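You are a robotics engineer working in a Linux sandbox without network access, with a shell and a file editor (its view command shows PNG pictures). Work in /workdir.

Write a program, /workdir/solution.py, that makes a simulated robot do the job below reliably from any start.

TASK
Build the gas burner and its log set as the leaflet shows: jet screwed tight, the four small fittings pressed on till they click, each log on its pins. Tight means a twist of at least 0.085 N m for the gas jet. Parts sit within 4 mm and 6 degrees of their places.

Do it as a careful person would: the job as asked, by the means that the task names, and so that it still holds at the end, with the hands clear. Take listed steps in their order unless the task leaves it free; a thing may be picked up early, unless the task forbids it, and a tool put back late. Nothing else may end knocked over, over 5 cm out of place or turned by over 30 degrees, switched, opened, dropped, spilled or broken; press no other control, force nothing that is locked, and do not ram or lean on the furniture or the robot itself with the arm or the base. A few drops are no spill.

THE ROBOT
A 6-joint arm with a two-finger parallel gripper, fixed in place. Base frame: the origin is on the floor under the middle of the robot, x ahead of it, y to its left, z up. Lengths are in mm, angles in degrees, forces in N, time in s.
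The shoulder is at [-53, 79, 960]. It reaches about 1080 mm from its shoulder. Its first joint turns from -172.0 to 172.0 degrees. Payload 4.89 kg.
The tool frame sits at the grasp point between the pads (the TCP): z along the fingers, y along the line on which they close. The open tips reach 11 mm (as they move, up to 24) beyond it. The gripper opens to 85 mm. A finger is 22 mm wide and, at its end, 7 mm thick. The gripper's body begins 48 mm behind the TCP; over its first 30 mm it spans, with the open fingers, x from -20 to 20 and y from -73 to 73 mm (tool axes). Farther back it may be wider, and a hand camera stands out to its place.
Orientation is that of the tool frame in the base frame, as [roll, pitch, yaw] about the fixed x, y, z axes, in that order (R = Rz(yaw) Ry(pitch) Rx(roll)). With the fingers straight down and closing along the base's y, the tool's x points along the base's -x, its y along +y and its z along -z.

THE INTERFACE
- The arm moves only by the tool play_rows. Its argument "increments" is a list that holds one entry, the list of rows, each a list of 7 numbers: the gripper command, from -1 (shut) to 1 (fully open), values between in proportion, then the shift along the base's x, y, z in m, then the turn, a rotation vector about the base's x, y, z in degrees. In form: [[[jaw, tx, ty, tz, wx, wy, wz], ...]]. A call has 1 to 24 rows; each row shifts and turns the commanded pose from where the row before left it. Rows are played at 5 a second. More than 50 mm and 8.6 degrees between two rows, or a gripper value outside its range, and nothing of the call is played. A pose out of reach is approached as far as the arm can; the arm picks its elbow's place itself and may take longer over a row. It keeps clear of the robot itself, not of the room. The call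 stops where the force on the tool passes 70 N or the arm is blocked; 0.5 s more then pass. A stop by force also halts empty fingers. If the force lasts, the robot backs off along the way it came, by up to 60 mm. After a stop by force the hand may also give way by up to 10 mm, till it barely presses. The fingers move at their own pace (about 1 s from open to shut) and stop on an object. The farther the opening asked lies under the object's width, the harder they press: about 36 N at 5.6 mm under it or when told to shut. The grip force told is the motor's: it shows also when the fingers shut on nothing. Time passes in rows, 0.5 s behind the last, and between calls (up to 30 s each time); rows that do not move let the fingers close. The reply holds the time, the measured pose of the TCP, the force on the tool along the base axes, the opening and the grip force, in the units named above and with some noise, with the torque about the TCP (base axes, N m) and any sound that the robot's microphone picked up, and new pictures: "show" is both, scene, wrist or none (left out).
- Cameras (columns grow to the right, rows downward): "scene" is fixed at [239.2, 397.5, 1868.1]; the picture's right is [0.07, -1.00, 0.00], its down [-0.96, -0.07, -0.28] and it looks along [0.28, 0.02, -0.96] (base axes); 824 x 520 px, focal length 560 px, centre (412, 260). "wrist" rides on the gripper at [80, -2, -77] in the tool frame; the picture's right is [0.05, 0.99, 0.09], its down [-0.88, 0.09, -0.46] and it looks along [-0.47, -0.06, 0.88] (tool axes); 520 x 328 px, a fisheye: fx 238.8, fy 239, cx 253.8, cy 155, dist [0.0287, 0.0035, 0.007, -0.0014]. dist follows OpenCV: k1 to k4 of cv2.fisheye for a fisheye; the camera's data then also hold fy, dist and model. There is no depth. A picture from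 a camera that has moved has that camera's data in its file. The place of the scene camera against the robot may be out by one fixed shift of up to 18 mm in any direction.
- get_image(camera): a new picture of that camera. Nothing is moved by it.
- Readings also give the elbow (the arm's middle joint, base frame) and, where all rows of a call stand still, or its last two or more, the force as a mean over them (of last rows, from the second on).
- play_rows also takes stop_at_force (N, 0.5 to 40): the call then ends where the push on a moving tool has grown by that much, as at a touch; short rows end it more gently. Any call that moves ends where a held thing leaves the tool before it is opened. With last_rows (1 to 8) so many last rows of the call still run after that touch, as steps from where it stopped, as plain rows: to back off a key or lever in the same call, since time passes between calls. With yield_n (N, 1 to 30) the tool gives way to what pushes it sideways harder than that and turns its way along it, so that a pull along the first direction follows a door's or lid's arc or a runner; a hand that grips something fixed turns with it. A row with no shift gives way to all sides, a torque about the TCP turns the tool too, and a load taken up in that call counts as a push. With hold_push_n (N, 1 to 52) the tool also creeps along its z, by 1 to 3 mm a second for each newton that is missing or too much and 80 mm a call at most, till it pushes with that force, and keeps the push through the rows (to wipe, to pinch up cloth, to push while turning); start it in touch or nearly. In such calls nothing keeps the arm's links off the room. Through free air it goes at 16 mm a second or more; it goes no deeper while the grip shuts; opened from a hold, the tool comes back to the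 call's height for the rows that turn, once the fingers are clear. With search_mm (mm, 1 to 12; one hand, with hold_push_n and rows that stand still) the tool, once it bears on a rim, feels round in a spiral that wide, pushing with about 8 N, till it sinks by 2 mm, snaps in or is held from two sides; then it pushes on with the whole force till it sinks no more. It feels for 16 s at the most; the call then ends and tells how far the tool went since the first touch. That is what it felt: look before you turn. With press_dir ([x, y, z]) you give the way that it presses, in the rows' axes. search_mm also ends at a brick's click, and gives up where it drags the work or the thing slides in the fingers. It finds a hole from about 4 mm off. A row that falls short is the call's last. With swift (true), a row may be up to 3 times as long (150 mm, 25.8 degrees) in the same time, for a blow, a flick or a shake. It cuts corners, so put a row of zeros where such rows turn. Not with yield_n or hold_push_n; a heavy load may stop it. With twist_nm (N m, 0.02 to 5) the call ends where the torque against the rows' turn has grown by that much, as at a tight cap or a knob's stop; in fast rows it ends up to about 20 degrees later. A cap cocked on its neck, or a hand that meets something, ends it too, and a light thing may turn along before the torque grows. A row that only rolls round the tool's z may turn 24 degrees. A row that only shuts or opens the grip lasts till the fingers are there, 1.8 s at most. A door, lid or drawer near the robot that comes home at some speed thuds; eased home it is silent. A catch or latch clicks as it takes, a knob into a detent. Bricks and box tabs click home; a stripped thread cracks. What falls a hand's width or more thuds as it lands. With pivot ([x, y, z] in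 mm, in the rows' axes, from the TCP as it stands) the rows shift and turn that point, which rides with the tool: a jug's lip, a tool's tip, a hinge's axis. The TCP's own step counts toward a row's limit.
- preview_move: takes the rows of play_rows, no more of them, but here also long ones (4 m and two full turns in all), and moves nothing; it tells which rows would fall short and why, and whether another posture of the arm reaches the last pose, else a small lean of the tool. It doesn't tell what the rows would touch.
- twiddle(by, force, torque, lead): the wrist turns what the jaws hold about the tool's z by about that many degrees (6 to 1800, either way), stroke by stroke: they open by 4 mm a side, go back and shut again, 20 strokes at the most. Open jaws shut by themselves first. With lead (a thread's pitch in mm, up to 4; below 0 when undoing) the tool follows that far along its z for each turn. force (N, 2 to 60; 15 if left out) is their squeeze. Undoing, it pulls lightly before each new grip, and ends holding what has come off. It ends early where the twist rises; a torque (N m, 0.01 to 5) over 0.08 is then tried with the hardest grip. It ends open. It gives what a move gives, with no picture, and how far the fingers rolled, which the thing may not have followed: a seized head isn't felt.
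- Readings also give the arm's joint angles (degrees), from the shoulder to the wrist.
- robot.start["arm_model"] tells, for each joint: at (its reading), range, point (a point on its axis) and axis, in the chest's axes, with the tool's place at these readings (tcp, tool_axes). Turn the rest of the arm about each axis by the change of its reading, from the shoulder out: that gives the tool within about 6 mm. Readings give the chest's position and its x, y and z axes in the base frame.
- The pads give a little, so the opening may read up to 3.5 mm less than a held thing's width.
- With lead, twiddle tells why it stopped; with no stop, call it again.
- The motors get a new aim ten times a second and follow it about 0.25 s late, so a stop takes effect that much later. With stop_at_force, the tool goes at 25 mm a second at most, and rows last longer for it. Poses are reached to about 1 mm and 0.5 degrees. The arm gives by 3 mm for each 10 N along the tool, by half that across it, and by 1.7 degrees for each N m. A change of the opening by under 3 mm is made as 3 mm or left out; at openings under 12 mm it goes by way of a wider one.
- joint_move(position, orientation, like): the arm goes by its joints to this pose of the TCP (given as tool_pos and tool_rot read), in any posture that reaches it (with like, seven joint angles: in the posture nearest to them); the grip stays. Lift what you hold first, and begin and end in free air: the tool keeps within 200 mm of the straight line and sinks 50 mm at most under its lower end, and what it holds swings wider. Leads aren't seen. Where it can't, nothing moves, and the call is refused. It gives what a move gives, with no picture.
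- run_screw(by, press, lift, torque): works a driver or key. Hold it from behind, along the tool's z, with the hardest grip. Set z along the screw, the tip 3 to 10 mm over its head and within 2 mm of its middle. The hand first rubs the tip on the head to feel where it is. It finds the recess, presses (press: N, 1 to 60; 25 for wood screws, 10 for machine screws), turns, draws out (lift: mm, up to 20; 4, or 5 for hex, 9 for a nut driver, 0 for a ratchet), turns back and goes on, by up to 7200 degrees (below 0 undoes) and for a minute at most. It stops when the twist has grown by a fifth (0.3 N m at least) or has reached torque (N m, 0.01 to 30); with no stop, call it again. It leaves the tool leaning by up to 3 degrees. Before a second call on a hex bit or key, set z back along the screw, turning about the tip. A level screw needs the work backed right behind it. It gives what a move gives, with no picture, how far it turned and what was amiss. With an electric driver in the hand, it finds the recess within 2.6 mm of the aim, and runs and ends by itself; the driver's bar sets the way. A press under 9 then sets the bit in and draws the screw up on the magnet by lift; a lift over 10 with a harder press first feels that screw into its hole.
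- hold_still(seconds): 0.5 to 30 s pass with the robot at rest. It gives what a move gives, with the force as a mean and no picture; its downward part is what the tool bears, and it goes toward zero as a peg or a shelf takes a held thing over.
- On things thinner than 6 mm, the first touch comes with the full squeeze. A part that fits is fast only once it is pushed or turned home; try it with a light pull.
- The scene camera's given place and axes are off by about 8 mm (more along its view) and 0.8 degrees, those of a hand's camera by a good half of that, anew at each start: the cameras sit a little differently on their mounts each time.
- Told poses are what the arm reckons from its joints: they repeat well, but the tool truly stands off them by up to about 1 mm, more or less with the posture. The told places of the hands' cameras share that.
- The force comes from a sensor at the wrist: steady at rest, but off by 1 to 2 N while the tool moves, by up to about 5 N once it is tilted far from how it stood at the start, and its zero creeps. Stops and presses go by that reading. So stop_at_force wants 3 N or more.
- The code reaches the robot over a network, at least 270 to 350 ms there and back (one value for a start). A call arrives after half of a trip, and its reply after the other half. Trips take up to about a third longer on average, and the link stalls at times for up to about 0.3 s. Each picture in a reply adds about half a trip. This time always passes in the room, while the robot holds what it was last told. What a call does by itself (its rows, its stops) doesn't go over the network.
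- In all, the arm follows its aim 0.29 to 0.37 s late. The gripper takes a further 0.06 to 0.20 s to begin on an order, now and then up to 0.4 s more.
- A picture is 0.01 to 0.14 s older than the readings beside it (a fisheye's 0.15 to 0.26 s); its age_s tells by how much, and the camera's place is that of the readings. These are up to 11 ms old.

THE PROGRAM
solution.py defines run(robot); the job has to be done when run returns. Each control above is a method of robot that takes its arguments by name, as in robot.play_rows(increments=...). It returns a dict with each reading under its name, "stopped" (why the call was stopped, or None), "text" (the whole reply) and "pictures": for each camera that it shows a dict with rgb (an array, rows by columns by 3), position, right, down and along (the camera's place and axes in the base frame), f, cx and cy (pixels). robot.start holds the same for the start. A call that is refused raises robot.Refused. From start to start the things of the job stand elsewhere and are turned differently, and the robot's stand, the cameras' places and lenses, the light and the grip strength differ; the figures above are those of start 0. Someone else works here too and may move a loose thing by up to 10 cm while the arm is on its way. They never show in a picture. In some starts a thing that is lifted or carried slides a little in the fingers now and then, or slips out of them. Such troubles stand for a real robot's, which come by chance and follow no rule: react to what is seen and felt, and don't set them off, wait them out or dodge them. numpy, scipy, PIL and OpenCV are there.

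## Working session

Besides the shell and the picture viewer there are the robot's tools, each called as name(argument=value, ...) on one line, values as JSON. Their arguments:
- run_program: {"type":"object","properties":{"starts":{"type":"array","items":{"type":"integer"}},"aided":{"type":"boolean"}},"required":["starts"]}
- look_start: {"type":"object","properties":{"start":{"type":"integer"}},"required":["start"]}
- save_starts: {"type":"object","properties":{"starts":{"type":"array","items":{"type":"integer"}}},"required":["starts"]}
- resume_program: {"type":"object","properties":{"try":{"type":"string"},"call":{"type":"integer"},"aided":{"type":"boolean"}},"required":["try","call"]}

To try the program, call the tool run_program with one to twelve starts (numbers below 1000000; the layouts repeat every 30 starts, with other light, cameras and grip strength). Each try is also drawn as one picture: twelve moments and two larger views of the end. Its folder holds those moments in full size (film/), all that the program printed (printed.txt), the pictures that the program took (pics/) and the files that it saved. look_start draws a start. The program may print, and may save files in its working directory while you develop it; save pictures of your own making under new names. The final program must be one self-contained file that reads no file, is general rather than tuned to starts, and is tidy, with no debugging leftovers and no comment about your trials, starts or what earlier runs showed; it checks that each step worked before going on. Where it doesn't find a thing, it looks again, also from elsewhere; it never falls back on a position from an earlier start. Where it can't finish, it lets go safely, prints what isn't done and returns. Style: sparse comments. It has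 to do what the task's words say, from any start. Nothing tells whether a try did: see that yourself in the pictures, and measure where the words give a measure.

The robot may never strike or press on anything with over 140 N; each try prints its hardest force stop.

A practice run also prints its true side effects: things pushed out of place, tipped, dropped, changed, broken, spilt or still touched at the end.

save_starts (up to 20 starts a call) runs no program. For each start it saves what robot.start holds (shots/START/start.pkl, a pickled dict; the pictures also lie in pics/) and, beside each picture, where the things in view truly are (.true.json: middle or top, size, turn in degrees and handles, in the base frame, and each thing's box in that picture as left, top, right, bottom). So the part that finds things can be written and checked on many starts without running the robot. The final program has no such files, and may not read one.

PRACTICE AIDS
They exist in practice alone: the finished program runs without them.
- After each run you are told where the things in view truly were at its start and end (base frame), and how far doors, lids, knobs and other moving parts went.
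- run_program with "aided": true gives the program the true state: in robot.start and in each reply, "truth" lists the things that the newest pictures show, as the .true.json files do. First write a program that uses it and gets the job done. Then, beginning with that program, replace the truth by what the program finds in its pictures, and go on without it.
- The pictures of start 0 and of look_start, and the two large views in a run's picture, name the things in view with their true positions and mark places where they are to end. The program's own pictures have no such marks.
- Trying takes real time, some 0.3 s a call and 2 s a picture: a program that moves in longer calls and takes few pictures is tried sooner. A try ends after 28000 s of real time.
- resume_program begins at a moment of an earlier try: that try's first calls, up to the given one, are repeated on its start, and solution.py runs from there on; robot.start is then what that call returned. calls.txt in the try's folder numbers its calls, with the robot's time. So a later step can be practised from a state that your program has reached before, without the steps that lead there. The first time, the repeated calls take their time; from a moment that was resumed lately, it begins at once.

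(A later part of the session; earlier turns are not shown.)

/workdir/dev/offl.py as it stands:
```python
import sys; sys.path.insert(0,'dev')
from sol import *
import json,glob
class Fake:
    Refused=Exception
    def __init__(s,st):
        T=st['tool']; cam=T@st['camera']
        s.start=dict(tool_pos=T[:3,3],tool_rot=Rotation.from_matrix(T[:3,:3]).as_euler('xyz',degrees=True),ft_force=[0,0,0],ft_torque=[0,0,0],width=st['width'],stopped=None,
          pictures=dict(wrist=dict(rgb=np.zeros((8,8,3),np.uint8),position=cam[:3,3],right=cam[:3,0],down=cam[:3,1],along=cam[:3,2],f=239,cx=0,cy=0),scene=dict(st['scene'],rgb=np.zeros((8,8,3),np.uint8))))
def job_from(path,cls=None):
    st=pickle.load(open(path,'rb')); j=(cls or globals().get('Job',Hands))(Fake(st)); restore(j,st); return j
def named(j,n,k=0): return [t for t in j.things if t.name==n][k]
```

```bash
cd /workdir && cat dev/src/08_hands.py dev/src/09_job.py
```

```text
# ---------------------------------------------------------------- handling

# A part's place in the pan's frame, and how far above it the part is clear of its pins.
Place = namedtuple('Place', 'name x y z yaw entry')
PLACES = [
    Place('gas jet', -122, SPINE, 22.2, None, 8),
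    Place('burner bar', 0, SPINE, 34, 0, 12),
    *[Place(name, x, STUD_ROW, 20.2, None, 10) for name, x in STUDS.items()],
    *[Place('grate bar', x, SPINE, DECK, 90, 14) for x in (-80, 80)],
    Place('ash log', 0, SPINE - 45, 71, 0, 22.5),
    Place('oak log', 0, SPINE + 45, 71, 0, 22.5),
    Place('birch log', -79, SPINE, 105.2, 115, 15),
    Place('birch log', 79, SPINE, 105.2, 65, 15),
    Place('charred log', 0, SPINE, 105.2, 90, 15),
]
HANDY = 6, 9
PADS = np.array([0, 0, 16])
# Shifts and turns, in the tool's axes, by which a part may have slid between the pads.
SLIDES = [(0, 0, 0, 0, 4.5, 0), (0, 0, 0, 0, -4.5, 0), (0, 0, 3.5, 0, 0, 0), (0, 0, 7, 0, 0, 0)]
WIDE_SLIDES = [(x, 0, z, 0, tip, 0) for tip in (0, 6, -6, 12, -12) for x in range(-8, 9, 4) for z in (-4, 0, 5, 10)]


def squared(held):
    """The pose in the hand of a part whose flat sides have laid themselves against the pads."""
    side = held[:3, abs(held[1, :3]).argmax()]
    return pose(PADS, swing(side * np.sign(side[1]), (0, 1, 0))) @ pose(-PADS) @ held


class Hands(Bench):
    def grip(self, thing, grasp):
        """Takes hold of a part if it is still where it was seen."""
        arm, held, before = self.arm, inverse(grasp.T) @ thing.T, thing.middle()
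        arm.jaws(grasp.opening)
        self.go(backed(grasp.T, 35))
        view = arm.look()
        agree = settle(thing, [view], self.scenery(thing), 2, shifts=() if thing.name in SMALL else (-3.5, 3.5))
        note('last look', agree, thing.middle() - before, off(thing))  #DBG
        draw(view, [(thing.shape, thing.T)], 'last')  #DBG
        if agree < (0.25 if thing.fell else 0.4) or norm(thing.middle() - before) > 5:
            return False
        T = shifted(grasp.T, thing.middle() - before)
        arm.trim(backed(T, 35))
        if not arm.slide(T[:3, 3] - arm.T[:3, 3], 5, 7):
            arm.trim(T)
            held = shifted(held, (T[:3, 3] - arm.T[:3, 3]) @ T[:3, :3] * (1, 0, 1))
            arm.jaws(0)
            note('gripped', arm.width, arm.force, arm.T[:3, 3] - T[:3, 3])  #DBG
            if abs(arm.width + 1 - HOLDS[thing.name].width) < (14 if roll_of(thing) else 4):
                flat = thing.name in ('grate bar', 'burner bar')
                self.load, self.held, arm.holding = thing, squared(held) if flat else held, arm.width
                arm.slide(25 * UP, 8)
                note('lifted', arm.width, arm.force, arm.torque)  #DBG
                return True
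            arm.jaws(grasp.opening)
        arm.line(backed(T, 40))
        return False

    def release(self, margin=5):
        """Opens the fingers a little and draws the hand back."""
        arm, thing = self.arm, self.load
        thing.T, arm.holding, self.load = arm.T @ self.held, 0, None
        arm.jaws(max(arm.width, HOLDS[thing.name].width) + 2 * margin)
        arm.line(backed(arm.T, 40), 10)

    def put(self, T):
        """Sets the held part down on the table."""
        arm = self.arm
        self.go(shifted(T, 30 * UP) @ inverse(self.held))
        self.measure(arm.look())
        arm.trim(shifted(T, 25 * UP) @ inverse(self.held))
        arm.slide(-19 * UP, 4, 4) or arm.slide(-8 * UP, 1.5, 3)
        note('put', (arm.T @ self.held)[2, 3] - T[2, 3], arm.force)  #DBG
        self.release()

    def recover(self):
        """Frees the hand after a step that went wrong."""
        arm, thing = self.arm, self.load
        arm.play([np.zeros(6)] * 5)
        if thing and arm.width > 2:
            arm.slide(30 * UP, 4, 25)
            self.put(thing.T)
        elif thing:
            self.reckon_fall(thing)
        arm.line(raised(arm.T, 50))

    def reckon_fall(self, thing):
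        """Guesses where a part that slipped has landed: on its pins, or on whatever lay under it."""
        T, seat, room = self.arm.T @ self.held, self.nearest_seat(self.place_for(thing)), self.room()
        fall, self.load = apply(T, thing.shape.middle) - thing.middle(), None
        if thing.name not in SMALL and norm((T - seat)[:2, 3]) < 10:
            thing.T = seat
            self.mounted.append(thing)
            return
        thing.T, thing.fell = shifted(thing.T, fall * (1, 1, 0)), True
        thing.spin(bearing(T[:3, 0]) - bearing(thing.T[:3, 0]))
        while thing.name not in SMALL and room.gap(thing.shape.boxes, thing.T, False) < 0:
            thing.T = shifted(thing.T, 5 * UP)

    def free_spots(self, thing, shun):
        """Places on the table with room round them, the best first."""
        chart = Chart(self.table.area, 10, 20)
        free = np.uint8(chart.within)
        inset = cv2.distanceTransform(free, cv2.DIST_L2, 5) * chart.step
        for other in self.room(thing).things:
            cells = (apply(other.T, other.shape.points)[:, :2] - chart.xy[0, 0]) / chart.step
            cv2.fillConvexPoly(free, cv2.convexHull(np.int32(cells)), 0)
        free[~chart.within] = 1
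        space = cv2.distanceTransform(free, cv2.DIST_L2, 5) * chart.step
        strain = np.maximum(abs(norm(chart.xy - SHOULDER[:2], axis=2) - 650) - 130, 0)
        score = 50 + np.minimum(space, 100) + 0.5 * np.minimum(inset, 120) - 0.5 * strain \
            - 0.03 * norm(chart.xy - thing.middle()[:2], axis=2)
        for point in shun:
            score -= np.maximum(220 - norm(chart.xy - point[:2], axis=2), 0)
        score[(inset < 50) | (space < 35)] = 0
        return [np.r_[chart.xy[at], self.table.height] for at, worth in chart.peaks(score, 25, 55) if worth > 0]

    def ways(self, thing):
        """The grasps that suit the mounting of a part."""
        options = grasps(thing, self.table.height)
        if thing.name not in SMALL and thing.T[2, 2] < 0.99:
            return []
        if thing.name == 'gas jet':
            return [g for g in options if g.T[2, 2] < -0.999]
        if thing.name == 'burner bar':
            tab = apply(thing.T, (122, 0, 12))
            return [g for g in options if 55 < apply(inverse(g.T), tab)[0] < 88]
        return options

    def stages(self, thing, shun):
        """Poses on the table from which the part can well be taken to its place."""
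        R = thing.T[:3, :3] if thing.name in STUDS else np.eye(3)
        R = ry(90) if R[2, 2] < -0.8 else R
        place, lie = self.place_for(thing), resting(thing.name, R)
        options = self.ways(Thing(thing.name, shifted(lie, self.table.height * UP)))
        room, found, settings = self.room(thing), [], {}
        # A part that has rolled over is turned back by no more than 55 degrees at a time.
        laid = resting(thing.name, R @ rx(roll_of(thing) - np.clip(roll_of(thing), -55, 55)))
        for spot, yaw in itertools.product(self.free_spots(thing, shun), range(0, 360, 30)):
            move = pose(spot, rz(yaw)) @ pose(-self.table.height * UP)
            there = Thing(thing.name, pose(spot, rz(yaw)) @ lie)
            if self.table.inset(there) > 20 \
                    and all(room.gap(thing.shape.boxes, shifted(there.T, h * UP), False) > 12 for h in (0, 25, 50)):
                onward = plan(Room(self.table, room.things + [there]), there, self.seats(place),
                              [g._replace(T=move @ g.T) for g in options], HANDY[thing.name in SMALL], settings)
                found += [pose(spot, rz(yaw)) @ laid] * bool(onward)
            if len(found) > 7:
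                break
        return found

    def fetch(self, thing, shun=()):
        """Moves a part to where it is easier to take, or first what is in the way."""
        rolls = (20, -20, 10, -10, 0) if roll_of(thing) else (0, 10, -10)
        stages, options = self.stages(thing, shun), grasps(thing, self.table.height, rolls)
        others = [t for t in self.loose() if t is not thing and not shun]
        far = norm((thing.middle() - SHOULDER)[:2]) > 750
        if found := plan(self.room(), thing, stages, options):
            note('fetch', thing.name, len(stages), found.cost, posture(found.grasp.T).round(), found.seat[:3, 3])  #DBG
            if self.grip(thing, found.grasp):
                self.put(found.seat)
        elif found := plan(self.room(*others), thing, stages, options):
            self.make_way(others, [found.grasp.T, backed(found.grasp.T, 40)], found.grasp.opening)
        elif far and (stroke := raking(self.room(thing), thing)):
            self.rake(thing, *stroke)
        elif far and (stroke := raking(self.room(thing, *others), thing)):
            self.make_way(others, [stroke[0], shifted(*stroke)], 0)
        else:
            raise Trouble(f'the {thing.name} cannot be reached')

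    def make_way(self, things, poses, opening):
        thing = max(things, key=lambda t: tightness(Room(self.table, [t]), poses, opening))
        note('TROUBLE', 'in the way', thing.name)  #DBG
        self.locate(thing)
        self.fetch(thing, [poses[0][:3, 3], *linkage(posture(poses[0]))[1]])

    def rake(self, thing, T, pull):
        """Draws a part that lies too far out nearer with the shut fingers."""
        arm = self.arm
        note('rake', thing.name, posture(T).round(), pull)  #DBG
        arm.jaws(0)
        self.go(backed(T, 40))
        arm.trim(backed(T, 40))
        arm.slide(T[:3, 3] - arm.T[:3, 3], 4, 4)
        arm.slide(pull, 4, 20)
        note('raked', arm.force, arm.T[:3, 3] - T[:3, 3])  #DBG
        arm.line(shifted(backed(arm.T, 15), 25 * UP), 10)
        thing.T = shifted(thing.T, pull * (1 if thing.name in SMALL else 0.5))

    def place_for(self, thing):
        return [p for p in PLACES if p.name == thing.name][sum(t.name == thing.name for t in self.mounted)]

    def measure(self, view, widely=True):
        """Fits the held part, which may have slid or tipped between the pads, to a picture."""
        tool, thing = self.arm.T, self.load
        others = () if thing.name in SMALL else self.scenery(thing)
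        keep(self, 'measure')  #DBG

        def fit(starts):
            return fit_pose(thing.shape, tool @ self.held, [view], (0.5, 0.6, 1, 0.7, 1, 1), others,
                            tool[:3, :3], (5, 4, 3, 2, 1.5), apply(tool, PADS), starts)

        T, agree = fit(SLIDES[2:] if thing.name in SQUAT else SLIDES)
        wide = None  #DBG
        if widely and agree < 0.5 and (wide := fit(WIDE_SLIDES))[1] > max(0.5, agree + 0.15):
            T, agree = wide
        held = inverse(tool) @ T  #DBG
        note('measure', 100 if wide else 4, apply(held, thing.shape.middle) - apply(self.held, thing.shape.middle), turn_vector(held[:3, :3] @ self.held[:3, :3].T), agree, off(Thing(thing.name, T)))  #DBG
        if agree > (0.35 if widely else 0.5):
            self.held = inverse(tool) @ T
        return agree > 0.35

    def seats(self, place):
        yaws = range(0, 360, 15) if place.yaw is None else [place.yaw + a for a in (0, 180)]
        loose = pose(4 * UP if place.name in STUDS else (0, 0, 0))
        return [self.pan.T @ loose @ pose(place[1:4], rz(a)) for a in yaws[:1 if place.name == 'burner bar' else None]]

    def nearest_seat(self, place):
        """The seat that asks the least turn of the held part."""
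        R = (self.arm.T @ self.held)[:3, :3]
        if place.yaw is None:
            return pose(apply(self.pan.T, place[1:4]), swing(R[:, 2], UP) @ R)
        return max(self.seats(place), key=lambda seat: seat[:3, 0] @ R[:, 0])

    def align(self, place, clear):
        """Brings the held part over its pins by sight, that far clear of them."""
        arm, high = self.arm, clear > 20
        for _ in range(3):
            view = arm.look()
            self.register(view)
            seen = self.measure(view, high)
            draw(view, [(self.load.shape, arm.T @ self.held), (self.assembly(), self.pan.T)], 'align')  #DBG
            if high and not seen:
                raise Trouble('the part does not sit in the fingers as it should')
            goal = shifted(self.nearest_seat(place), (place.entry + clear) * UP) @ inverse(self.held)
            far = norm(goal[:3, 3] - arm.T[:3, 3])
            arm.trim(goal)
            note('aligned', far, arm.T[:3, 3] - goal[:3, 3], turn_vector(arm.T[:3, :3] @ goal[:3, :3].T))  #DBG
            if far < 1.5:
                break

    def height(self, place):
        """How far the held part is above its seat."""
        return (self.arm.T @ self.held)[2, 3] - self.pan.T[2, 3] - place.z


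# ---------------------------------------------------------------- the job

# The fingers' opening, and the height on a fitting at which their tips bear when they press it on.
PRESS = {'pilot hood': (0, 36), 'spark electrode': (5, 28.6), 'flame sensor': (0, 44), 'igniter button': (0, 21.2)}
# Offsets along and across the pads at which a part is tried; before each zero it is aligned anew.
PROBES = (0, 0), (0, 0), (2, 0), (-2, 0), (0, 0), (0, 1.8), (0, -1.8), (4, 0), (-4, 0)


class Job(Hands):
    done = 0

    def take(self, place):
        """Gets a part into the hand in a way that suits its place; returns the seat to make for."""
        if not any(t.name == place.name for t in self.loose()) \
                and not any(self.discover(place.name, self.overview(*arc), SURE / 2) for arc in ARCS):
            raise Trouble(f'the {place.name} is not to be seen')
        thing = min((t for t in self.loose() if t.name == place.name),
                    key=lambda t: norm(t.middle() - self.pan.middle()))
        for _ in range(8):
            self.locate(thing)
            found = plan(self.room(), thing, self.seats(place), self.ways(thing), HANDY[thing.name in SMALL] + 2)
            if not found:
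                self.fetch(thing)
                continue
            note('plan', thing.name, found.cost, posture(found.grasp.T).round(), posture(found.seat @ inverse(thing.T) @ found.grasp.T).round())  #DBG
            if self.grip(thing, found.grasp):
                return found.seat
        raise Trouble(f'the {thing.name} could not be taken')

    def ease(self, place):
        """Lowers the held part, giving way to the pins' chamfers; tells whether it went on."""
        arm, still = self.arm, [np.zeros(6)] * 2
        arm.play(still)
        force, torque = arm.force, arm.torque
        if not arm.slide(-(self.height(place) + 4.5) * UP, 1.5, 4):
            return False
        for _ in range(16):
            push, wrench = arm.force - force, (arm.torque - torque)[2]
            note('ease', self.height(place), push, arm.torque - torque)  #DBG
            if self.height(place) < (5 if place.name == 'gas jet' else 2):
                break
            aside = np.round(unit(push[:2])) * (norm(push[:2]) > max(1.2, 0.35 * push[2]))
            veer = 0.5 * np.sign(wrench) * (place.yaw is not None and abs(wrench) > 0.1)
            step = np.r_[aside, -1.5 * (push[2] < 5), 0, 0, veer]
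            if not step.any():
                break
            arm.play([step] + still)
        arm.slide(max(0, (arm.force - force)[2] / 2.5 - 0.5) * UP, 3)
        return (1 if place.name == 'gas jet' else -3) < self.height(place) < max(5.5, place.entry - 7)

    def lower(self, place):
        """Feels the held part onto its pins."""
        arm = self.arm
        across = unit(arm.T[:3, 1] * (1, 1, 0))
        for a, b in PROBES:
            if not (a or b):
                self.align(place, 3)
            miss = a * np.cross(across, UP) + b * across
            note('try', a, b)  #DBG
            arm.trim(shifted(self.nearest_seat(place), miss + (place.entry + 3) * UP) @ inverse(self.held))
            if self.ease(place):
                return
            arm.slide((place.entry + 3 - self.height(place)) * UP, 3)
        raise Trouble(f'the {place.name} does not go onto its place')

    def screw(self):
        """Runs the jet down its thread, then turns on till the wrist feels it stand fast."""
        arm = self.arm
        arm.holding = 0
        for _ in range(6):
            if not arm.read(self.robot.twiddle(by=1500, force=15, torque=0.12, lead=1)):
                continue
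            slack = arm.torque[2]
            arm.jaws(0)
            if arm.width < 15:
                break
            for _ in range(25):
                arm.play([(0, 0, 0, 0, 0, -1), np.zeros(6), np.zeros(6)])
                note('twist', arm.torque[2] - slack)  #DBG
                if arm.torque[2] - slack > 0.2:
                    print(f'gas jet: tightened with {arm.torque[2] - slack:.2f} N m')
                    return
        self.release()
        raise Trouble('it does not come tight')

    def clicked(self):
        return self.arm.heard.rfind('snap') > self.arm.heard.rfind('pop')

    def press(self, thing):
        """Presses a fitting down with the fingertips till it clicks."""
        arm, (opening, height) = self.arm, PRESS[thing.name]
        top = apply(thing.T, (0, 0, height))
        arm.jaws(opening)
        side, room = bearing(arm.T[:3, 0]), self.room(thing)
        poses = [pose(top + tip_reach(opening) * UP, hand_axes(side + a)) for a in range(-180, 180, 15)]
        T = min(poses, key=lambda T: tightness(room, [T], opening) + angle_between(T[:3, 0], heading(side)) / 90)
        self.go(shifted(T, 25 * UP))
        arm.trim(shifted(T, 15 * UP))
        arm.slide(-19 * UP, 2, 5)
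        note('touched', arm.T[:3, 3] - T[:3, 3], arm.force)  #DBG
        for _ in range(10):
            if self.clicked() or arm.force[2] > 52 or arm.T[2, 3] < T[2, 3] - 6:
                break
            arm.play([(0, 0, -1.5, 0, 0, 0)] * 2 + [np.zeros(6)])
            note('pressing', arm.T[:3, 3] - T[:3, 3], arm.force)  #DBG
        for _ in range(5):
            if arm.force[2] > 6:
                arm.play([(0, 0, (arm.force[2] - 3) / 3, 0, 0, 0), np.zeros(6)])
        arm.jaws(16)
        arm.slide(25 * UP, 6)

    def mount(self, place):
        """Takes the part, puts it on its place and lets go."""
        arm = self.arm
        seat = self.take(place)
        thing, arm.heard = self.load, ''
        self.go(shifted(seat, (place.entry + 28) * UP) @ inverse(self.held))
        self.align(place, 28)
        arm.trim(shifted(self.nearest_seat(place), (place.entry + 3) * UP) @ inverse(self.held))
        snapshot(self)  #DBG
        self.lower(place)
        if place.name == 'gas jet':
            self.screw()
        seat = self.nearest_seat(place)
        self.release()
        thing.T = seat
        self.mounted.append(thing)

    def in_place(self, thing):
        """Tells whether a slanting look from some side shows the part where it belongs."""
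        side = bearing(self.arm.T[:3, 0])
        for veer in (0, 60, 120, 200, 280):
            view = self.view_of(thing.middle(), 175 + 0.5 * thing.shape.radius, side + veer, -10)
            self.register(view)
            keep(self, f'check{self.things.index(thing)}')  #DBG
            turns = [(0, 0, 0, 0, 0, a) for a in (15, 30, 45) if thing.name == 'gas jet']
            T, agree = fit_pose(thing.shape, thing.T, [view], (1, 1, 1, 1, 1, 1), self.scenery(thing), starts=turns)
            miss = apply(T, thing.shape.middle) - thing.middle()
            note('check', thing.name, miss, turn_vector(thing.T[:3, :3].T @ T[:3, :3]), agree, off(thing))  #DBG
            draw(view, [(thing.shape, T)], 'check')  #DBG
            if agree > (0.45 if thing.name in ('grate bar', 'ash log') else 0.6) and norm(miss) < 3.5:
                return True
        return False

    def build(self, place):
        """Does one step of the leaflet, anew if it goes wrong."""
        for attempt in range(6):
            try:
                if attempt:
                    self.recover()
                if len(self.mounted) == self.done:
                    self.mount(place)
                    if place.name in PRESS:
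                        self.press(self.mounted[-1])
                elif place.name in PRESS and not self.clicked():
                    self.press(self.mounted[-1])
                if not self.in_place(self.mounted[-1]):
                    self.mounted.pop().fell = True
                    raise Trouble('it is not on its place')
                if place.name in PRESS and not self.clicked():
                    raise Trouble('it has not clicked')
                self.done += 1
                snapshot(self)  #DBG
                return
            except (Trouble, ValueError, self.robot.Refused) as trouble:
                print(f'{place.name}: {trouble}')
                note('TROUBLE', place.name, trouble)  #DBG
        raise Trouble(f'the {place.name} could not be mounted')

    def stand_clear(self):
        """Sets down what is still in the hand and lifts the hand away."""
        arm = self.arm
        if self.load:
            with suppress(Trouble):
                self.recover()
        arm.holding = 0
        if self.load:
            arm.slide((self.table.height - arm.T[2, 3]) * UP, 4, 5)
            self.release()
        arm.line(raised(arm.T, max(0, SHOULDER[2] + 60 - arm.T[2, 3])))


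def run(robot):
    robot = Spy(robot)  #DBG
    job = Job(robot)
    try:
        job.survey()
        snapshot(job)  #DBG
        for place in PLACES:
            job.build(place)
        print('The burner and its log set are built.')
    except Exception as trouble:
        print(f'Stopped: {trouble}. Not done:', ', '.join(place.name for place in PLACES[job.done:]))
    job.stand_clear()
    judge(job)  #DBG
    snapshot(job)  #DBG
```

```bash
cd /workdir && cat dev/src/05_arm.py dev/src/06_grasps.py; cat dev/t_worth.py; wc -l dev/a.out dev/b.out
```

```text
# ---------------------------------------------------------------- the arm

SHOULDER = np.array([60.0, 0.0, 960.0])
UPPER_ARM, FOREARM, SIDE_STEP, WRIST_LINK, TOOL_LENGTH = 425.0, 392.0, 134.0, 100.0, 242.0
STRETCH, FOLD = 814.0, 230.0
# Postures of which the arm has fallen short.
BARRED = []


def posture(T):
    """Base turn, wrist radius, TCP height and the three wrist angles that give a tool pose."""
    wrist = T[:3, 3] - TOOL_LENGTH * T[:3, 2] - SHOULDER
    base = bearing(wrist) - np.degrees(np.arcsin(min(1, SIDE_STEP / norm(wrist[:2]))))
    out, left = heading(base), heading(base + 90)
    link = unit(np.cross(T[:3, 2], left))
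    spin = np.degrees(np.arctan2(T[:3, 1] @ link, -T[:3, 0] @ link))
    return np.array([base, (wrist - WRIST_LINK * link) @ out, T[2, 3],
                     np.degrees(np.arctan2(link[2], link @ out)), angle_between(T[:3, 2], left), spin])


def linkage(q):
    """Tool axes and the three wrist joints' places, from the forearm on, of a posture."""
    base, radius, height, lift, sway, spin = q
    R = rz(base) @ ry(-lift) @ rx(90 - sway) @ ry(180) @ rz(spin)
    link = rz(base) @ ry(-lift)[:, 0]
    first = SHOULDER + radius * heading(base)
    first[2] = height - TOOL_LENGTH * R[2, 2] - WRIST_LINK * link[2]
    second = first + SIDE_STEP * heading(base + 90)
    return R, np.array([first, second, second + WRIST_LINK * link])


def tool_pose(q):
    """The tool pose of a posture, drawn in as far as the arm's length asks."""
    rise = linkage(q)[1][0, 2] - SHOULDER[2]
    R, joints = linkage([q[0], min(q[1], np.sqrt(max(STRETCH ** 2 - rise ** 2, 0))), *q[2:]])
    return pose(joints[2] + TOOL_LENGTH * R[:, 2], R)


def reachable(T):
    q = posture(T)
    base, radius, _, lift, sway, spin = q
    return FOLD < norm(linkage(q)[1][0] - SHOULDER) <= STRETCH + 0.01 and radius > max(150, 3 * abs(base) - 30) \
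        and -108 < base < 120 and abs(lift) < 75 and 20 < sway < 160 and abs(spin) < 171 \
        and all(norm((q - other) / (15, 40, 80, 25, 30, 90)) > 1 for other in BARRED)


def between(A, B, step=45.0, angle=8.0):
    """Poses along the straight way from A to B."""
    d, w = B[:3, 3] - A[:3, 3], turn_vector(B[:3, :3] @ A[:3, :3].T)
    n = max(1, int(np.ceil(max(norm(d) / step, norm(w) / angle))))
    return [pose(A[:3, 3] + d * k / n, turn(w * k / n) @ A[:3, :3]) for k in range(1, n + 1)]


def sweep(a, b):
    """Poses along the even change from one posture to another."""
    change = abs(b - a) * (14, 1, 1, 6, 6, 5.5)
    n = max(1, int(np.ceil(norm(change) / 38)))
    return [tool_pose(a + (b - a) * k / n) for k in range(1, n + 1)]


class Arm:
    def __init__(self, robot):
        self.robot, self.opening, self.mount = robot, 85.0, np.eye(4)
        self.heard, self.holding = '', 0
        BARRED.clear()
        self.read(robot.start)
        picture = robot.start['pictures'].get('wrist') or robot.get_image(camera='wrist')['pictures']['wrist']
        self.camera = inverse(self.T) @ View(picture).told

    def read(self, reply):
        self.T = pose(reply['tool_pos'], Rotation.from_euler('xyz', reply['tool_rot'], degrees=True).as_matrix())
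        self.force, self.torque = np.array(reply['ft_force']), np.array(reply['ft_torque'])
        self.width = reply['width']
        self.heard += str(reply.get('heard', ''))
        if self.holding and (self.width < self.holding - 5 or 'left the tool' in str(reply['stopped'])):
            self.holding = 0
            raise Trouble('the part slipped out of the fingers')
        return reply['stopped']

    def play(self, steps, **options):
        """Plays steps of shift and turn; returns why the arm stopped early, if it did."""
        jaw = float(np.clip(self.opening / 42.5 - 1, -1, 1))
        rows = [[jaw, *(float(v) / 1000 for v in s[:3]), *(float(v) for v in s[3:])] for s in steps]
        options.setdefault('show', 'none')
        for k in range(0, len(rows), 24):
            stop = self.read(self.robot.play_rows(increments=[rows[k:k + 24]], **options))
            if stop:
                return stop
        return None

    def follow(self, poses, **options):
        steps, last = [], self.T
        for target in poses:
            for T in between(last, target, 48.0, 8.4):
                steps.append([*(T[:3, 3] - last[:3, 3]), *turn_vector(T[:3, :3] @ last[:3, :3].T)])
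                last = T
        return self.play(steps + [np.zeros(6)], **options)

    def line(self, T, step=20.0, **options):
        return self.follow(between(self.T, T, step, 5.0), **options)

    def trim(self, T):
        """Takes out what is left of the error, in the whole steps that the arm resolves."""
        for _ in range(3):
            d, w = T[:3, 3] - self.T[:3, 3], turn_vector(T[:3, :3] @ self.T[:3, :3].T)
            step = np.r_[np.round(d) * (abs(d) > 0.62), np.round(2 * w) / 2 * (abs(w) > 0.3)]
            if not step.any():
                return
            n = int(max(norm(d) / 10, norm(w) / 3)) + 1
            self.play([step / n] * n + [np.zeros(6)])

    def slide(self, d, step, force=None):
        """A straight shift that ends early at a touch of the given force."""
        n = max(1, int(np.ceil(norm(d) / step - 1e-6)))
        options = {'stop_at_force': force} if force else {}
        return self.play([np.r_[np.asarray(d) / n, 0, 0, 0]] * n, **options)

    def jaws(self, opening):
        self.opening = opening
        return self.play([np.zeros(6)] * 3)

    def look(self):
        picture = self.robot.get_image(camera='wrist')['pictures']['wrist']
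        return View(picture, self.T, self.width).again(self.mount)

    def aimed(self, target, distance, R):
        """The tool pose with axes R whose camera looks at the target."""
        return pose(target - R @ (self.camera[:3, 3] + distance * self.camera[:3, 2]), R)


def backed(T, distance):
    return shifted(T, -distance * T[:3, 2])


def raised(T, height):
    return tool_pose(posture(shifted(T, height * UP)))


def hand_axes(side, pitch=0.0):
    """Fingers down with the camera toward the given bearing, then swung toward that side."""
    return rz(side) @ rx(180) @ ry(pitch)


# ---------------------------------------------------------------- clearance

def box_gap(boxes, points):
    """Least signed distance of the points from any of the boxes."""
    d = abs(points[:, None] - boxes.mean(1)) - (boxes[:, 1] - boxes[:, 0]) / 2
    return (norm(np.maximum(d, 0), axis=2) + np.minimum(d.max(2), 0)).min()


CORNERS = np.array(list(itertools.product((0, 1), repeat=3)))


def corners(boxes, T):
    return apply(T, boxes[:, CORNERS, (0, 1, 2)].reshape(-1, 3))


class Room:
    """The table, the wall behind it and what stands on it."""

    FAR = 30.0

    def __init__(self, table, things):
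        self.table, self.things = table, things

    def bounds_gap(self, points, floor=True):
        gap = self.table.wall[1] - (points @ self.table.wall[0]).max()
        return min(gap, points[:, 2].min() - self.table.height) if floor else gap

    def gap(self, boxes, T, floor=True):
        points, back = corners(boxes, T), inverse(T)
        gap = min(self.FAR, self.bounds_gap(points, floor))
        for thing in self.things:
            if gap < 0:
                break
            if box_gap(boxes, apply(back, thing.middle())[None]) - thing.shape.radius > gap:
                continue
            skin = apply(back @ thing.T, thing.shape.skin())
            skin = skin[((skin > boxes[:, 0].min(0) - gap) & (skin < boxes[:, 1].max(0) + gap)).all(1)]
            if len(skin):
                gap = min(gap, box_gap(boxes, skin))
            if gap < 4 and thing.shape.holds(apply(inverse(thing.T), points)).any():
                gap = min(gap, -1)
        return gap

    def arm_gap(self, T):
        first, second, third = linkage(posture(T))[1]
        inward = unit(SHOULDER - first)
        balls = np.array([first, second, third, (first + second) / 2, (second + third) / 2,
                          first + 90 * inward, first + 180 * inward])
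        gap = min(self.FAR, self.bounds_gap(balls) - 65)
        for thing in self.things:
            if norm(balls - thing.middle(), axis=1).min() - thing.shape.radius - 65 < gap:
                skin = apply(thing.T, thing.shape.skin()[::3])
                gap = min(gap, norm(skin[:, None] - balls, axis=2).min() - 65)
        return gap

    def finger_gap(self, T, width):
        return self.gap(hand_boxes(round(width))[:4], T, floor=False)

    def body_gap(self, T, width):
        return min(self.gap(hand_boxes(round(width))[4:], T), self.arm_gap(T))

    def hand_gap(self, T, width):
        return min(self.gap(hand_boxes(round(width)), T), self.arm_gap(T))


# ---------------------------------------------------------------- grasps

# Width between the pads, the point to hold, and how far below it the fingertips may reach.
Hold = namedtuple('Hold', 'width contact depth')
HOLDS = {
    'gas jet': Hold(18, (0, 0, 8), 6),
    'igniter button': Hold(23.6, (0, 0, 11), 8.5),
    'pilot hood': Hold(16.8, (0, 0, 9.5), 7),
    'spark electrode': Hold(16.8, (0, 0, 10.5), 7),
    'flame sensor': Hold(16.6, (0, 0, 9), 7),
    'burner bar': Hold(25.6, (40, 0, 15), 7),
    'grate bar': Hold(17.4, (0, 0, 51), 8),
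    'oak log': Hold(46, (0, 0, 14.6), 11),
    'ash log': Hold(40, (0, 0, 15), 11),
    'birch log': Hold(28.6, (0, 0, 10.8), 8),
    'charred log': Hold(28.8, (0, 0, 10.8), 8),
}
Grasp = namedtuple('Grasp', 'cost T opening')
Plan = namedtuple('Plan', 'cost grasp seat')


def pad_pose(contact, R, along, depth, width, opening, floor):
    """The tool pose with axes R whose pads straddle a line through the contact, centred on it."""
    down = unit(R[:, 2] - (R[:, 2] @ along) * along)
    lean = R[:, 2] @ along
    slope = max(abs(lean), 1e-3) / (R[:, 2] @ down)
    corner = np.array([11 * np.sign(R[:, 0] @ down), 0, tip_reach(width)])
    if abs(lean) < 1e-3:
        corner[0] = 0

    def placed(h):
        span = -h * slope + min(h / slope, 22 / (R[:, 2] @ down) - h * slope)
        return pose(contact + h * down - along * np.sign(lean) * (abs(lean) >= 1e-3) * span / 2 - R @ corner, R)

    lowest = min(corners(hand_boxes(round(w))[:4], placed(depth))[:, 2].min() for w in (width, opening))
    depth += min(0, lowest - floor) / -down[2]
    return placed(depth), depth


def grasps(thing, floor, rolls=(0,)):
    """Ways to take a part as it lies, the handiest first; the first of the rolls is preferred."""
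    hold, T = HOLDS[thing.name], thing.T
    floor += DECK * (apply(T, thing.shape.points)[:, 2].min() > floor + DECK - 4)
    small, upright = thing.name in SMALL, abs(T[2, 2]) > 0.8
    by_leg = thing.name == 'grate bar' and not upright
    pitches = (0, 15, -15, 25, -25, 35, -35, 40, -40, 45, -45, 50, -50, 55, -55, 60, -60)
    if small and upright:
        lines = [heading(bearing(T[:3, 0]) + a) for a in range(30, 390, 60 if thing.name == 'gas jet' else 20)]
    else:
        lines = [sign * T[:3, 2 if small or by_leg else 0] for sign in (1, -1)]
    shifts = (0,) if small else (0, -12, 12, -25, 25, -40, 40)
    spots = [(np.add(hold.contact, (x, 0, 0)), abs(x) / 8) for x in shifts]
    if by_leg:
        spots = [((leg, 0, z), 0) for leg in (-68, 68) for z in (18, 13)]
    out = []
    for along, pitch, (spot, cost), roll, margin in itertools.product(lines, pitches, spots, rolls, (7, 4)):
        across = unit(np.cross(along, UP))
        R = np.array([along, across, np.cross(along, across)]).T @ rx(roll) @ ry(pitch)
        contact, opening = apply(T, spot), hold.width + 2 * margin
        for _ in range(3):
            grasp, depth = pad_pose(contact, R, along, hold.depth + abs(pitch) / 15, hold.width, opening, floor + 1.8)
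            if not small or upright or R[:, 2] @ T[:3, 2] > -0.3:
                break
            # The fingertips must not reach far past the foot of a part that is to be stood up.
            tips = corners(hand_boxes(round(hold.width))[:2], inverse(T) @ grasp)
            contact = contact - T[:3, 2] * (2.5 + tips[:, 2].min())
        if depth > 3:
            cost += abs(pitch) / 15 + abs(abs(roll) - rolls[0]) / 4 + (7 - margin) / 2
            out.append(Grasp(cost + max(0, 6 - depth), grasp, opening))
    return sorted(out, key=lambda g: g.cost)


def tightness(room, poses, opening):
    """A cost for how close the hand comes to things at these poses; infinite where it cannot go."""
    cost = 0
    for T in poses:
        body = room.body_gap(T, opening) if reachable(T) else 0
        finger = room.finger_gap(T, opening) if body > 5 else 0
        if finger < 1:
            return np.inf
        cost = max(cost, max(0, 16 - body) / 3 + max(0, 4 - finger) * 1.5)
    return cost


def awkwardness(T):
    """A cost for setting a part down with the hand at this pose."""
    if not reachable(T):
        return np.inf
    q = posture(T)
    return abs(q[3]) / 20 + abs(q[4] - 90) / 20 + max(0, abs(q[5]) - 130) / 10 + 8 * max(0, -T[2, 0])


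def setting(room, name, held, seats, limit):
    """The cost and number of the handiest seat for a part that is held so."""
    best, opening = (limit, None), HOLDS[name].width + 9
    for cost, k in sorted((awkwardness(seat @ held), k) for k, seat in enumerate(seats)):
        if cost >= best[0]:
            break
        there, T = Room(room.table, room.things + [Thing(name, seats[k])]), seats[k] @ held
        cost += max(tightness(there, [T], opening), tightness(room, [shifted(T, 25 * UP)], opening))
        best = min(best, (cost, k), key=lambda b: b[0])
    return best


def plan(room, thing, seats, options, limit=30, settings=None):
    """The best of the grasps that serve both to take the part and to put it on one of the seats."""
    rest = Room(room.table, [t for t in room.things if t is not thing])
    best, settings, most = None, {} if settings is None else settings, limit
    for k, grasp in enumerate(options):
        if grasp.cost + settings.get(k, [0])[0] >= limit or not reachable(grasp.T):
            continue
        held = inverse(thing.T) @ grasp.T
        if any(seat[2, :3] @ held[:3, 2] < -0.4 for seat in seats):
            cost = grasp.cost + tightness(room, [backed(grasp.T, d) for d in (0, 20, 40)], grasp.opening)
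            if cost < limit and k not in settings:
                settings[k] = setting(rest, thing.name, held, seats, most - grasp.cost)
            if cost < limit and settings[k][1] is not None and cost + settings[k][0] < limit:
                limit = cost + settings[k][0]
                best = Plan(limit, grasp, seats[settings[k][1]])
    return best


def raking(room, thing):
    """The pose in which the shut fingers hook behind a part, and the pull that brings it nearer."""
    skin, tip, best = apply(thing.T, thing.shape.skin()), tip_reach(0), (np.inf, None)
    inset = min(40, room.table.inset(thing) - 5)
    arms = [0] if thing.name in SMALL else np.array([-0.6, 0.6, -0.3, 0.3]) * thing.shape.radius
    for arm, veer in itertools.product(arms, (0, 10, -10, 20, -20, 35, -35)):
        spot = apply(thing.T, HOLDS[thing.name].contact) + arm * thing.T[:3, 0]
        out = heading(bearing(spot - SHOULDER) + veer)
        lane = skin[abs((skin - spot) @ np.cross(out, UP)) < 12]
        stops = (Thing(thing.name, shifted(thing.T, -d * out)) for d in range(20, 90, 10))
        free = len(list(itertools.takewhile(
            lambda t: room.gap(t.shape.boxes, t.T, False) > 3 and room.table.inset(t) > inset, stops)))
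        for lean, lap, camera in itertools.product(range(10, 60, 5), (16, 10, 6), (1, -1)):
            cost = lean / 10 + abs(veer) / 15 - lap / 3 - free - abs(arm) / 15
            if not free or cost >= best[0]:
                continue
            R = hand_axes(bearing(camera * out), camera * lean)
            back = camera * R[:, 0]
            touch = lane[(lane @ back).argmax()]
            touch = touch + 2.5 * back - ((touch - spot) @ R[:, 1]) * R[:, 1]
            lap = min(lap, (touch[2] - room.table.height - 2.5) / -R[2, 2])
            T, pull = pose(touch + 11 * back + (lap - tip) * R[:, 2], R), -10 * (free + 1) * out
            cost += tightness(room, [T, backed(T, 40), shifted(T, pull / 2), shifted(T, pull)], 0)
            best = min(best, (cost, (T, pull)), key=lambda b: b[0])
    return best[1]


from kv import *
import time
quiet(); half=int(sys.argv[1]); rng=np.random.default_rng(half); t0=time.time()
fs=sorted(glob.glob('runs/0[45]*_start*/k*_spot*.pkl'),key=lambda f:(not any('start%d/'%s in f for s in (212,218,164,172,220,175,196,199)),hash(f)%1000 if 0 else f))
for f in fs[half::2]:
    if time.time()-t0>520: break
    st=pickle.load(open(f,'rb')); k=int(f.split('spot')[1][:-4])
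    if st['things'][k][0] in SMALL or not st['truth'] or len(st['things'])<16: continue
    j,v,st=kview(f); t=j.things[k]
    if norm(v.T[:3,3]-t.middle())>290: continue
    for kind in 'TFF':
        DBG['c']=[]
        if kind=='T': j.seek(t,t.name,[v],disc(t.middle(),40))
        else:
            p=t.middle()+heading(rng.uniform(0,360))*rng.uniform(40,110)
            find(t.name,[v],j.palette,j.table.height,disc(p,40),[x for x in j.things if x.name!='wooden rest' and (x is not t or rng.random()<0.5)])
        if not DBG['c']: continue
        s,a,u=max(DBG['c'],key=lambda c:c[0]**0.5*c[1])
        e=min(norm(u.middle()-x['centre']) for x in st['truth'][t.name])
        print(f[5:-4],t.name.split()[0],'T' if e<5 else 'F',f'{s:.2f} {a:.2f} {s*a:.2f} {s**.5*a:.2f} {e:.0f}',flush=True)
  636 dev/a.out
  637 dev/b.out
 1273 total
```

```bash
cd /workdir && cat > dev/t_w2.py <<'E'
import numpy as np
rows=[l.split() for f in ('dev/a.out','dev/b.out') for l in open(f) if len(l.split())==8]
rows=[r for r in rows if r[0][:3] in ('048','049','050','054','055','047','046','045')]
print(len(rows))
F=[r for r in rows if float(r[7])>15]
T=[r for r in rows if float(r[7])<4]
F.sort(key=lambda r:-float(r[6]))
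print('false'); 
for r in F[:25]: print(*r)
# true: best per file
best={}
for r in T:
    if r[0] not in best or float(r[5])>float(best[r[0]][5]): best[r[0]]=r
T=sorted(best.values(),key=lambda r:float(r[5]))
print('true',len(T))
for r in T[:25]: print(*r)
E
python3 dev/t_w2.py; cat dev/kv.py; cat dev/dbg.py 2>/dev/null | head -120
```

```text
931
false
055_start224/k0070_spot4 burner F 0.85 0.70 0.60 0.65 27
049_start187/k0068_spot4 burner F 0.77 0.72 0.55 0.63 32
049_start177/k0493_spot7 birch F 0.74 0.69 0.51 0.59 54
048_start156/k0095_spot4 burner F 0.70 0.69 0.48 0.57 50
048_start179/k0073_spot4 burner F 0.30 1.00 0.30 0.55 23
048_start158/k0575_spot9 charred F 0.27 0.97 0.27 0.51 90
048_start177/k0175_spot4 burner F 0.39 0.74 0.29 0.46 83
049_start180/k0080_spot4 burner F 0.45 0.67 0.30 0.45 39
055_start220/k0112_spot4 burner F 0.21 0.96 0.20 0.44 22
054_start209/k0463_spot7 birch F 0.27 0.83 0.23 0.44 124
048_start156/k0075_spot4 burner F 0.20 0.97 0.19 0.43 139
050_start177/k0073_spot4 burner F 0.17 1.00 0.17 0.42 53
048_start156/k0495_spot7 birch F 0.23 0.87 0.20 0.42 85
054_start202/k0077_spot4 burner F 0.17 1.00 0.17 0.41 76
048_start161/k0065_spot4 burner F 0.17 1.00 0.17 0.41 114
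049_start184/k0075_spot4 burner F 0.17 1.00 0.17 0.41 102
050_start177/k0073_spot4 burner F 0.16 1.00 0.16 0.40 46
055_start214/k0072_spot4 burner F 0.16 1.00 0.16 0.40 25
055_start218/k0065_spot4 burner F 0.37 0.64 0.24 0.39 45
049_start189/k0438_spot7 birch F 0.80 0.44 0.35 0.39 35
055_start214/k0463_spot7 birch F 0.21 0.85 0.18 0.39 73
054_start209/k0066_spot4 burner F 0.37 0.63 0.23 0.38 51
048_start158/k0508_spot8 birch F 0.39 0.60 0.23 0.37 124
055_start220/k0089_spot4 burner F 0.14 0.97 0.14 0.37 19
048_start167/k0070_spot4 burner F 0.13 1.00 0.13 0.37 23
true 313
054_start209/k0430_spot8 birch T 0.25 1.00 0.25 0.50 2
055_start212/k0395_spot15 ash T 0.59 0.46 0.27 0.35 2
055_start212/k0635_spot15 ash T 0.58 0.47 0.27 0.36 2
055_start212/k0503_spot15 ash T 0.66 0.42 0.28 0.34 2
055_start212/k0557_spot15 ash T 0.66 0.45 0.30 0.37 2
055_start212/k0611_spot15 ash T 0.66 0.47 0.31 0.39 2
055_start212/k0689_spot15 ash T 0.66 0.50 0.33 0.40 2
049_start196/k0306_spot3 ash T 0.83 0.42 0.35 0.38 1
055_start212/k0449_spot15 ash T 0.67 0.53 0.35 0.43 2
049_start196/k0315_spot3 ash T 0.83 0.47 0.39 0.43 1
049_start196/k0068_spot4 burner T 0.53 0.81 0.42 0.58 2
048_start172/k0344_spot3 ash T 0.80 0.54 0.43 0.48 2
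048_start164/k0372_spot7 birch T 0.45 0.99 0.45 0.67 0
055_start218/k0388_spot3 ash T 0.63 0.72 0.45 0.57 1
055_start218/k0398_spot3 ash T 0.62 0.73 0.45 0.58 1
049_start185/k0352_spot3 ash T 0.79 0.59 0.46 0.52 1
049_start177/k0087_spot4 burner T 0.72 0.64 0.46 0.54 2
055_start220/k0384_spot8 birch T 0.47 1.00 0.47 0.69 2
055_start220/k0395_spot8 birch T 0.47 1.00 0.47 0.68 2
055_start218/k0065_spot4 burner T 0.61 0.84 0.51 0.66 3
049_start177/k0389_spot3 ash T 1.09 0.46 0.51 0.48 1
055_start222/k0396_spot3 ash T 1.00 0.51 0.51 0.51 1
048_start175/k0069_spot4 burner T 0.60 0.87 0.52 0.67 2
048_start167/k0070_spot4 burner T 0.70 0.74 0.52 0.62 3
048_start172/k0069_spot4 burner T 0.62 0.85 0.53 0.67 2
from offl import *
import sol
def quiet(): sol.note=lambda *a:None
def kview(f):
    st=pickle.load(open(f,'rb')); DBG['calls']=0; j=job_from(f); v=View(st['picture'],j.arm.T,j.arm.width).again(j.arm.mount); return j,v,st
def crop(v,items,c,r=30,size=280,gain=1.5,others=()):
    fx=size/2/r; im=np.clip(v.rgb[:,:,::-1]*float(gain),0,255).astype(np.uint8)
    im=cv2.warpAffine(im,np.float32([[fx,0,size/2-fx*c[0]],[0,fx,size/2-fx*c[1]]]),(size,size),flags=cv2.INTER_CUBIC)
    for sh,T in items:
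        for u in (outline(v,sh,T,others)[1]-c)*fx+size/2: cv2.circle(im,(int(round(u[0])),int(round(u[1]))),1,(0,0,255),-1)
    return im
def sheet(ims,cols):
    ims=list(ims)
    while len(ims)%cols: ims.append(ims[0]*0)
    cv2.imwrite('dev/v.png',np.vstack([np.hstack(ims[k:k+cols]) for k in range(0,len(ims),cols)]))
def views_at(d,calls,j):
    log={c:(n,r) for c,n,k,r in pickle.load(open(d+'/log.pkl','rb'))}
    order=[c for c in sorted(log) if log[c][0]=='get_image']
    fs=sorted(glob.glob(d+'/pics/*_wrist.json'),key=lambda f:int(f.split('/')[-1].split('_')[0]))[1:]
    out=[]
    for c in calls:
        f=fs[order.index(c)]; p=json.load(open(f)); p['rgb']=cv2.imread(f[:-4]+'png')[:,:,::-1]
        r=log[max(k for k in log if k<c and 'tool_pos' in log[k][1])][1]
        T=pose(r['tool_pos'],Rotation.from_euler('xyz',r['tool_rot'],degrees=True).as_matrix())
        out.append(View(p,T,r['width']).again(j.arm.mount))
    return out


# ---------------------------------------------------------------- development only
import pickle, base64, time, zlib
np.set_printoptions(precision=2, suppress=True, linewidth=200)
DBG = dict(truth={}, calls=0, t=0, n=0, log=[], t0=time.process_time())


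def note(*a):
    print(f"[{DBG['calls']} {DBG['t']:.0f}s cpu{time.process_time() - DBG['t0']:.0f}]", *[f'{x:.2f}' if isinstance(x, (float, np.floating)) else x for x in a], file=open('notes.txt', 'a') if 'robot' in DBG else None, flush=True)


def off(thing):
    ts = DBG['truth'].get(thing.name)
    if not ts:
        return str(thing.middle().round(1))
    t = min(ts, key=lambda t: norm(thing.middle() - t['centre']))
    return f"off {(thing.middle() - t['centre']).round(1)} yaw {t['yaw']} tilt {t['tilt']}"


class Spy:
    def __init__(self, robot):
        self._r, self.Refused, self.start = robot, robot.Refused, robot.start
        self._eat(robot.start)
        DBG['robot'] = 1

    def _eat(self, r):
        fresh = {}
        for t in r.get('truth', []):
            if 'centre' in t:
                fresh.setdefault(t['name'], []).append(t)
        for n, ts in fresh.items():
            old = [o for o in DBG['truth'].get(n, []) if n in ('birch log', 'grate bar') and all(norm(np.array(o['centre']) - t['centre']) > 20 for t in ts)]
            DBG['truth'][n] = ts + old[:1]
        DBG['t'] = r.get('time_s', DBG['t'])

    def __getattr__(self, name):
        def call(**k):
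            r = getattr(self._r, name)(**k)
            DBG['calls'] += 1
            self._eat(r)
            if r.get('pictures', {}).get('wrist'): DBG['picture'] = r['pictures']['wrist']
            extra = {x: r[x] for x in r if not x.startswith('stopped in') and x not in ('stopped', 'text', 'time_s', 'tool_pos', 'tool_rot', 'ft_force', 'ft_torque', 'width', 'gripper_force', 'joint angles', 'elbow', 'pictures', 'truth', 'chest position', 'chest axes', 'mean force', "joints allow a turn about the tool's z of")}
            if name != 'get_image' and (r.get('stopped') or extra or name != 'play_rows'):
                note('   >', name, (r.get('stopped') or '')[:150].replace('the force on the tool changed by as much as was asked; the commanded pose now lies on the row', 'TOUCH').split("'s line")[0], extra, r['ft_force'], r['width'])
            DBG['log'].append((DBG['calls'], name, k, {x: r[x] for x in r if x != 'pictures'}))
            return r
        return call


def draw(view, items, name, fx=2, crop=None):
    im = cv2.resize(view.rgb[:, :, ::-1], None, fx=fx, fy=fx, interpolation=cv2.INTER_CUBIC)
    for k, (shape, T) in enumerate(items):
        _, uv, _, _ = outline(view, shape, T, [i for j, i in enumerate(items) if j != k])
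        for u in (uv + 0.5) * fx - 0.5:
            cv2.circle(im, (int(round(u[0] * 4)), int(round(u[1] * 4))), 2, ((0, 0, 255), (0, 255, 0), (255, 0, 255))[min(k, 2)], -1, cv2.LINE_AA, 2)
    cv2.imwrite(f"d{DBG['calls']:04d}_{name.replace(' ', '_')}.jpg", im, [cv2.IMWRITE_JPEG_QUALITY, 92])


def keep(job, tag):
    if 'picture' not in DBG: return
    pickle.dump(dict(state(job), picture=DBG['picture']), open(f"k{DBG['calls']:04d}_{tag}.pkl", 'wb'))


def snapshot(job, tag=''):
    pickle.dump(state(job), open(f"s{DBG['calls']:04d}.pkl", 'wb'))
    pickle.dump(DBG['log'], open('log.pkl', 'wb'))
    note('snapshot', tag)


def state(job):
    ix = lambda t: None if t is None else job.things.index(t)
    return dict(things=[(t.name, t.T) for t in job.things], mounted=[ix(t) for t in job.mounted], load=ix(job.load), held=job.held,
             mount=job.arm.mount, opening=job.arm.opening, camera=job.arm.camera, table=job.table.__dict__, palette=job.palette.__dict__, calls=DBG['calls'],
             truth=DBG['truth'], tool=job.arm.T, width=job.arm.width, scene={k: v for k, v in job.robot.start['pictures']['scene'].items() if k != 'rgb'})


def ortho(T):
    if T is None: return None
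    U, _, V = np.linalg.svd(T[:3, :3])
    return pose(T[:3, 3], U @ V)


def restore(job, s):
    job.things = [Thing(n, ortho(T)) for n, T in s['things']]
    job.pan, job.mounted = job.things[0], [job.things[i] for i in s['mounted']]
    job.load, job.held = None if s['load'] is None else job.things[s['load']], ortho(s['held'])
    job.arm.mount, job.arm.opening, job.arm.camera = s['mount'], s['opening'], s['camera']
    job.table, job.palette = Table.__new__(Table), Palette.__new__(Palette)
    job.table.__dict__, job.palette.__dict__ = s['table'], s['palette']
    job.robot.start.setdefault('pictures', {})['scene'] = dict(s['scene'], rgb=np.zeros((8, 8, 3), np.uint8))
    DBG['calls'], DBG['truth'] = DBG['calls'] + s['calls'] + s.get('skew', 0), s['truth']


def judge(job):
    if not DBG['truth']: return
    job.arm.look()
    tr = DBG['truth']; p = tr['burner pan'][0]
    P = pose(np.array(p['centre']) - 25 * UP, rz(p['yaw'])); bad = []; worst = 0
    for pl in PLACES:
        want = apply(P @ pose(pl[1:4], rz(pl.yaw or 0)), SHAPES[pl.name].middle)
        t = min(tr[pl.name], key=lambda t: norm(want - t['centre']))
        d = norm(want - t['centre']); a = 0 if pl.yaw is None else abs(wrap(t['yaw'] + 90 * (pl.name == 'grate bar') - p['yaw'] - pl.yaw, 360 if pl.name == 'burner bar' else 180))
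        worst = max(worst, d)
        if d > 2.5 or a > 3 or t['tilt'] > 3: bad.append((pl.name, round(d, 1), a, t['tilt']))
    note('TROUBLE' if bad else 'JUDGE', bad or 'ok', worst)
```

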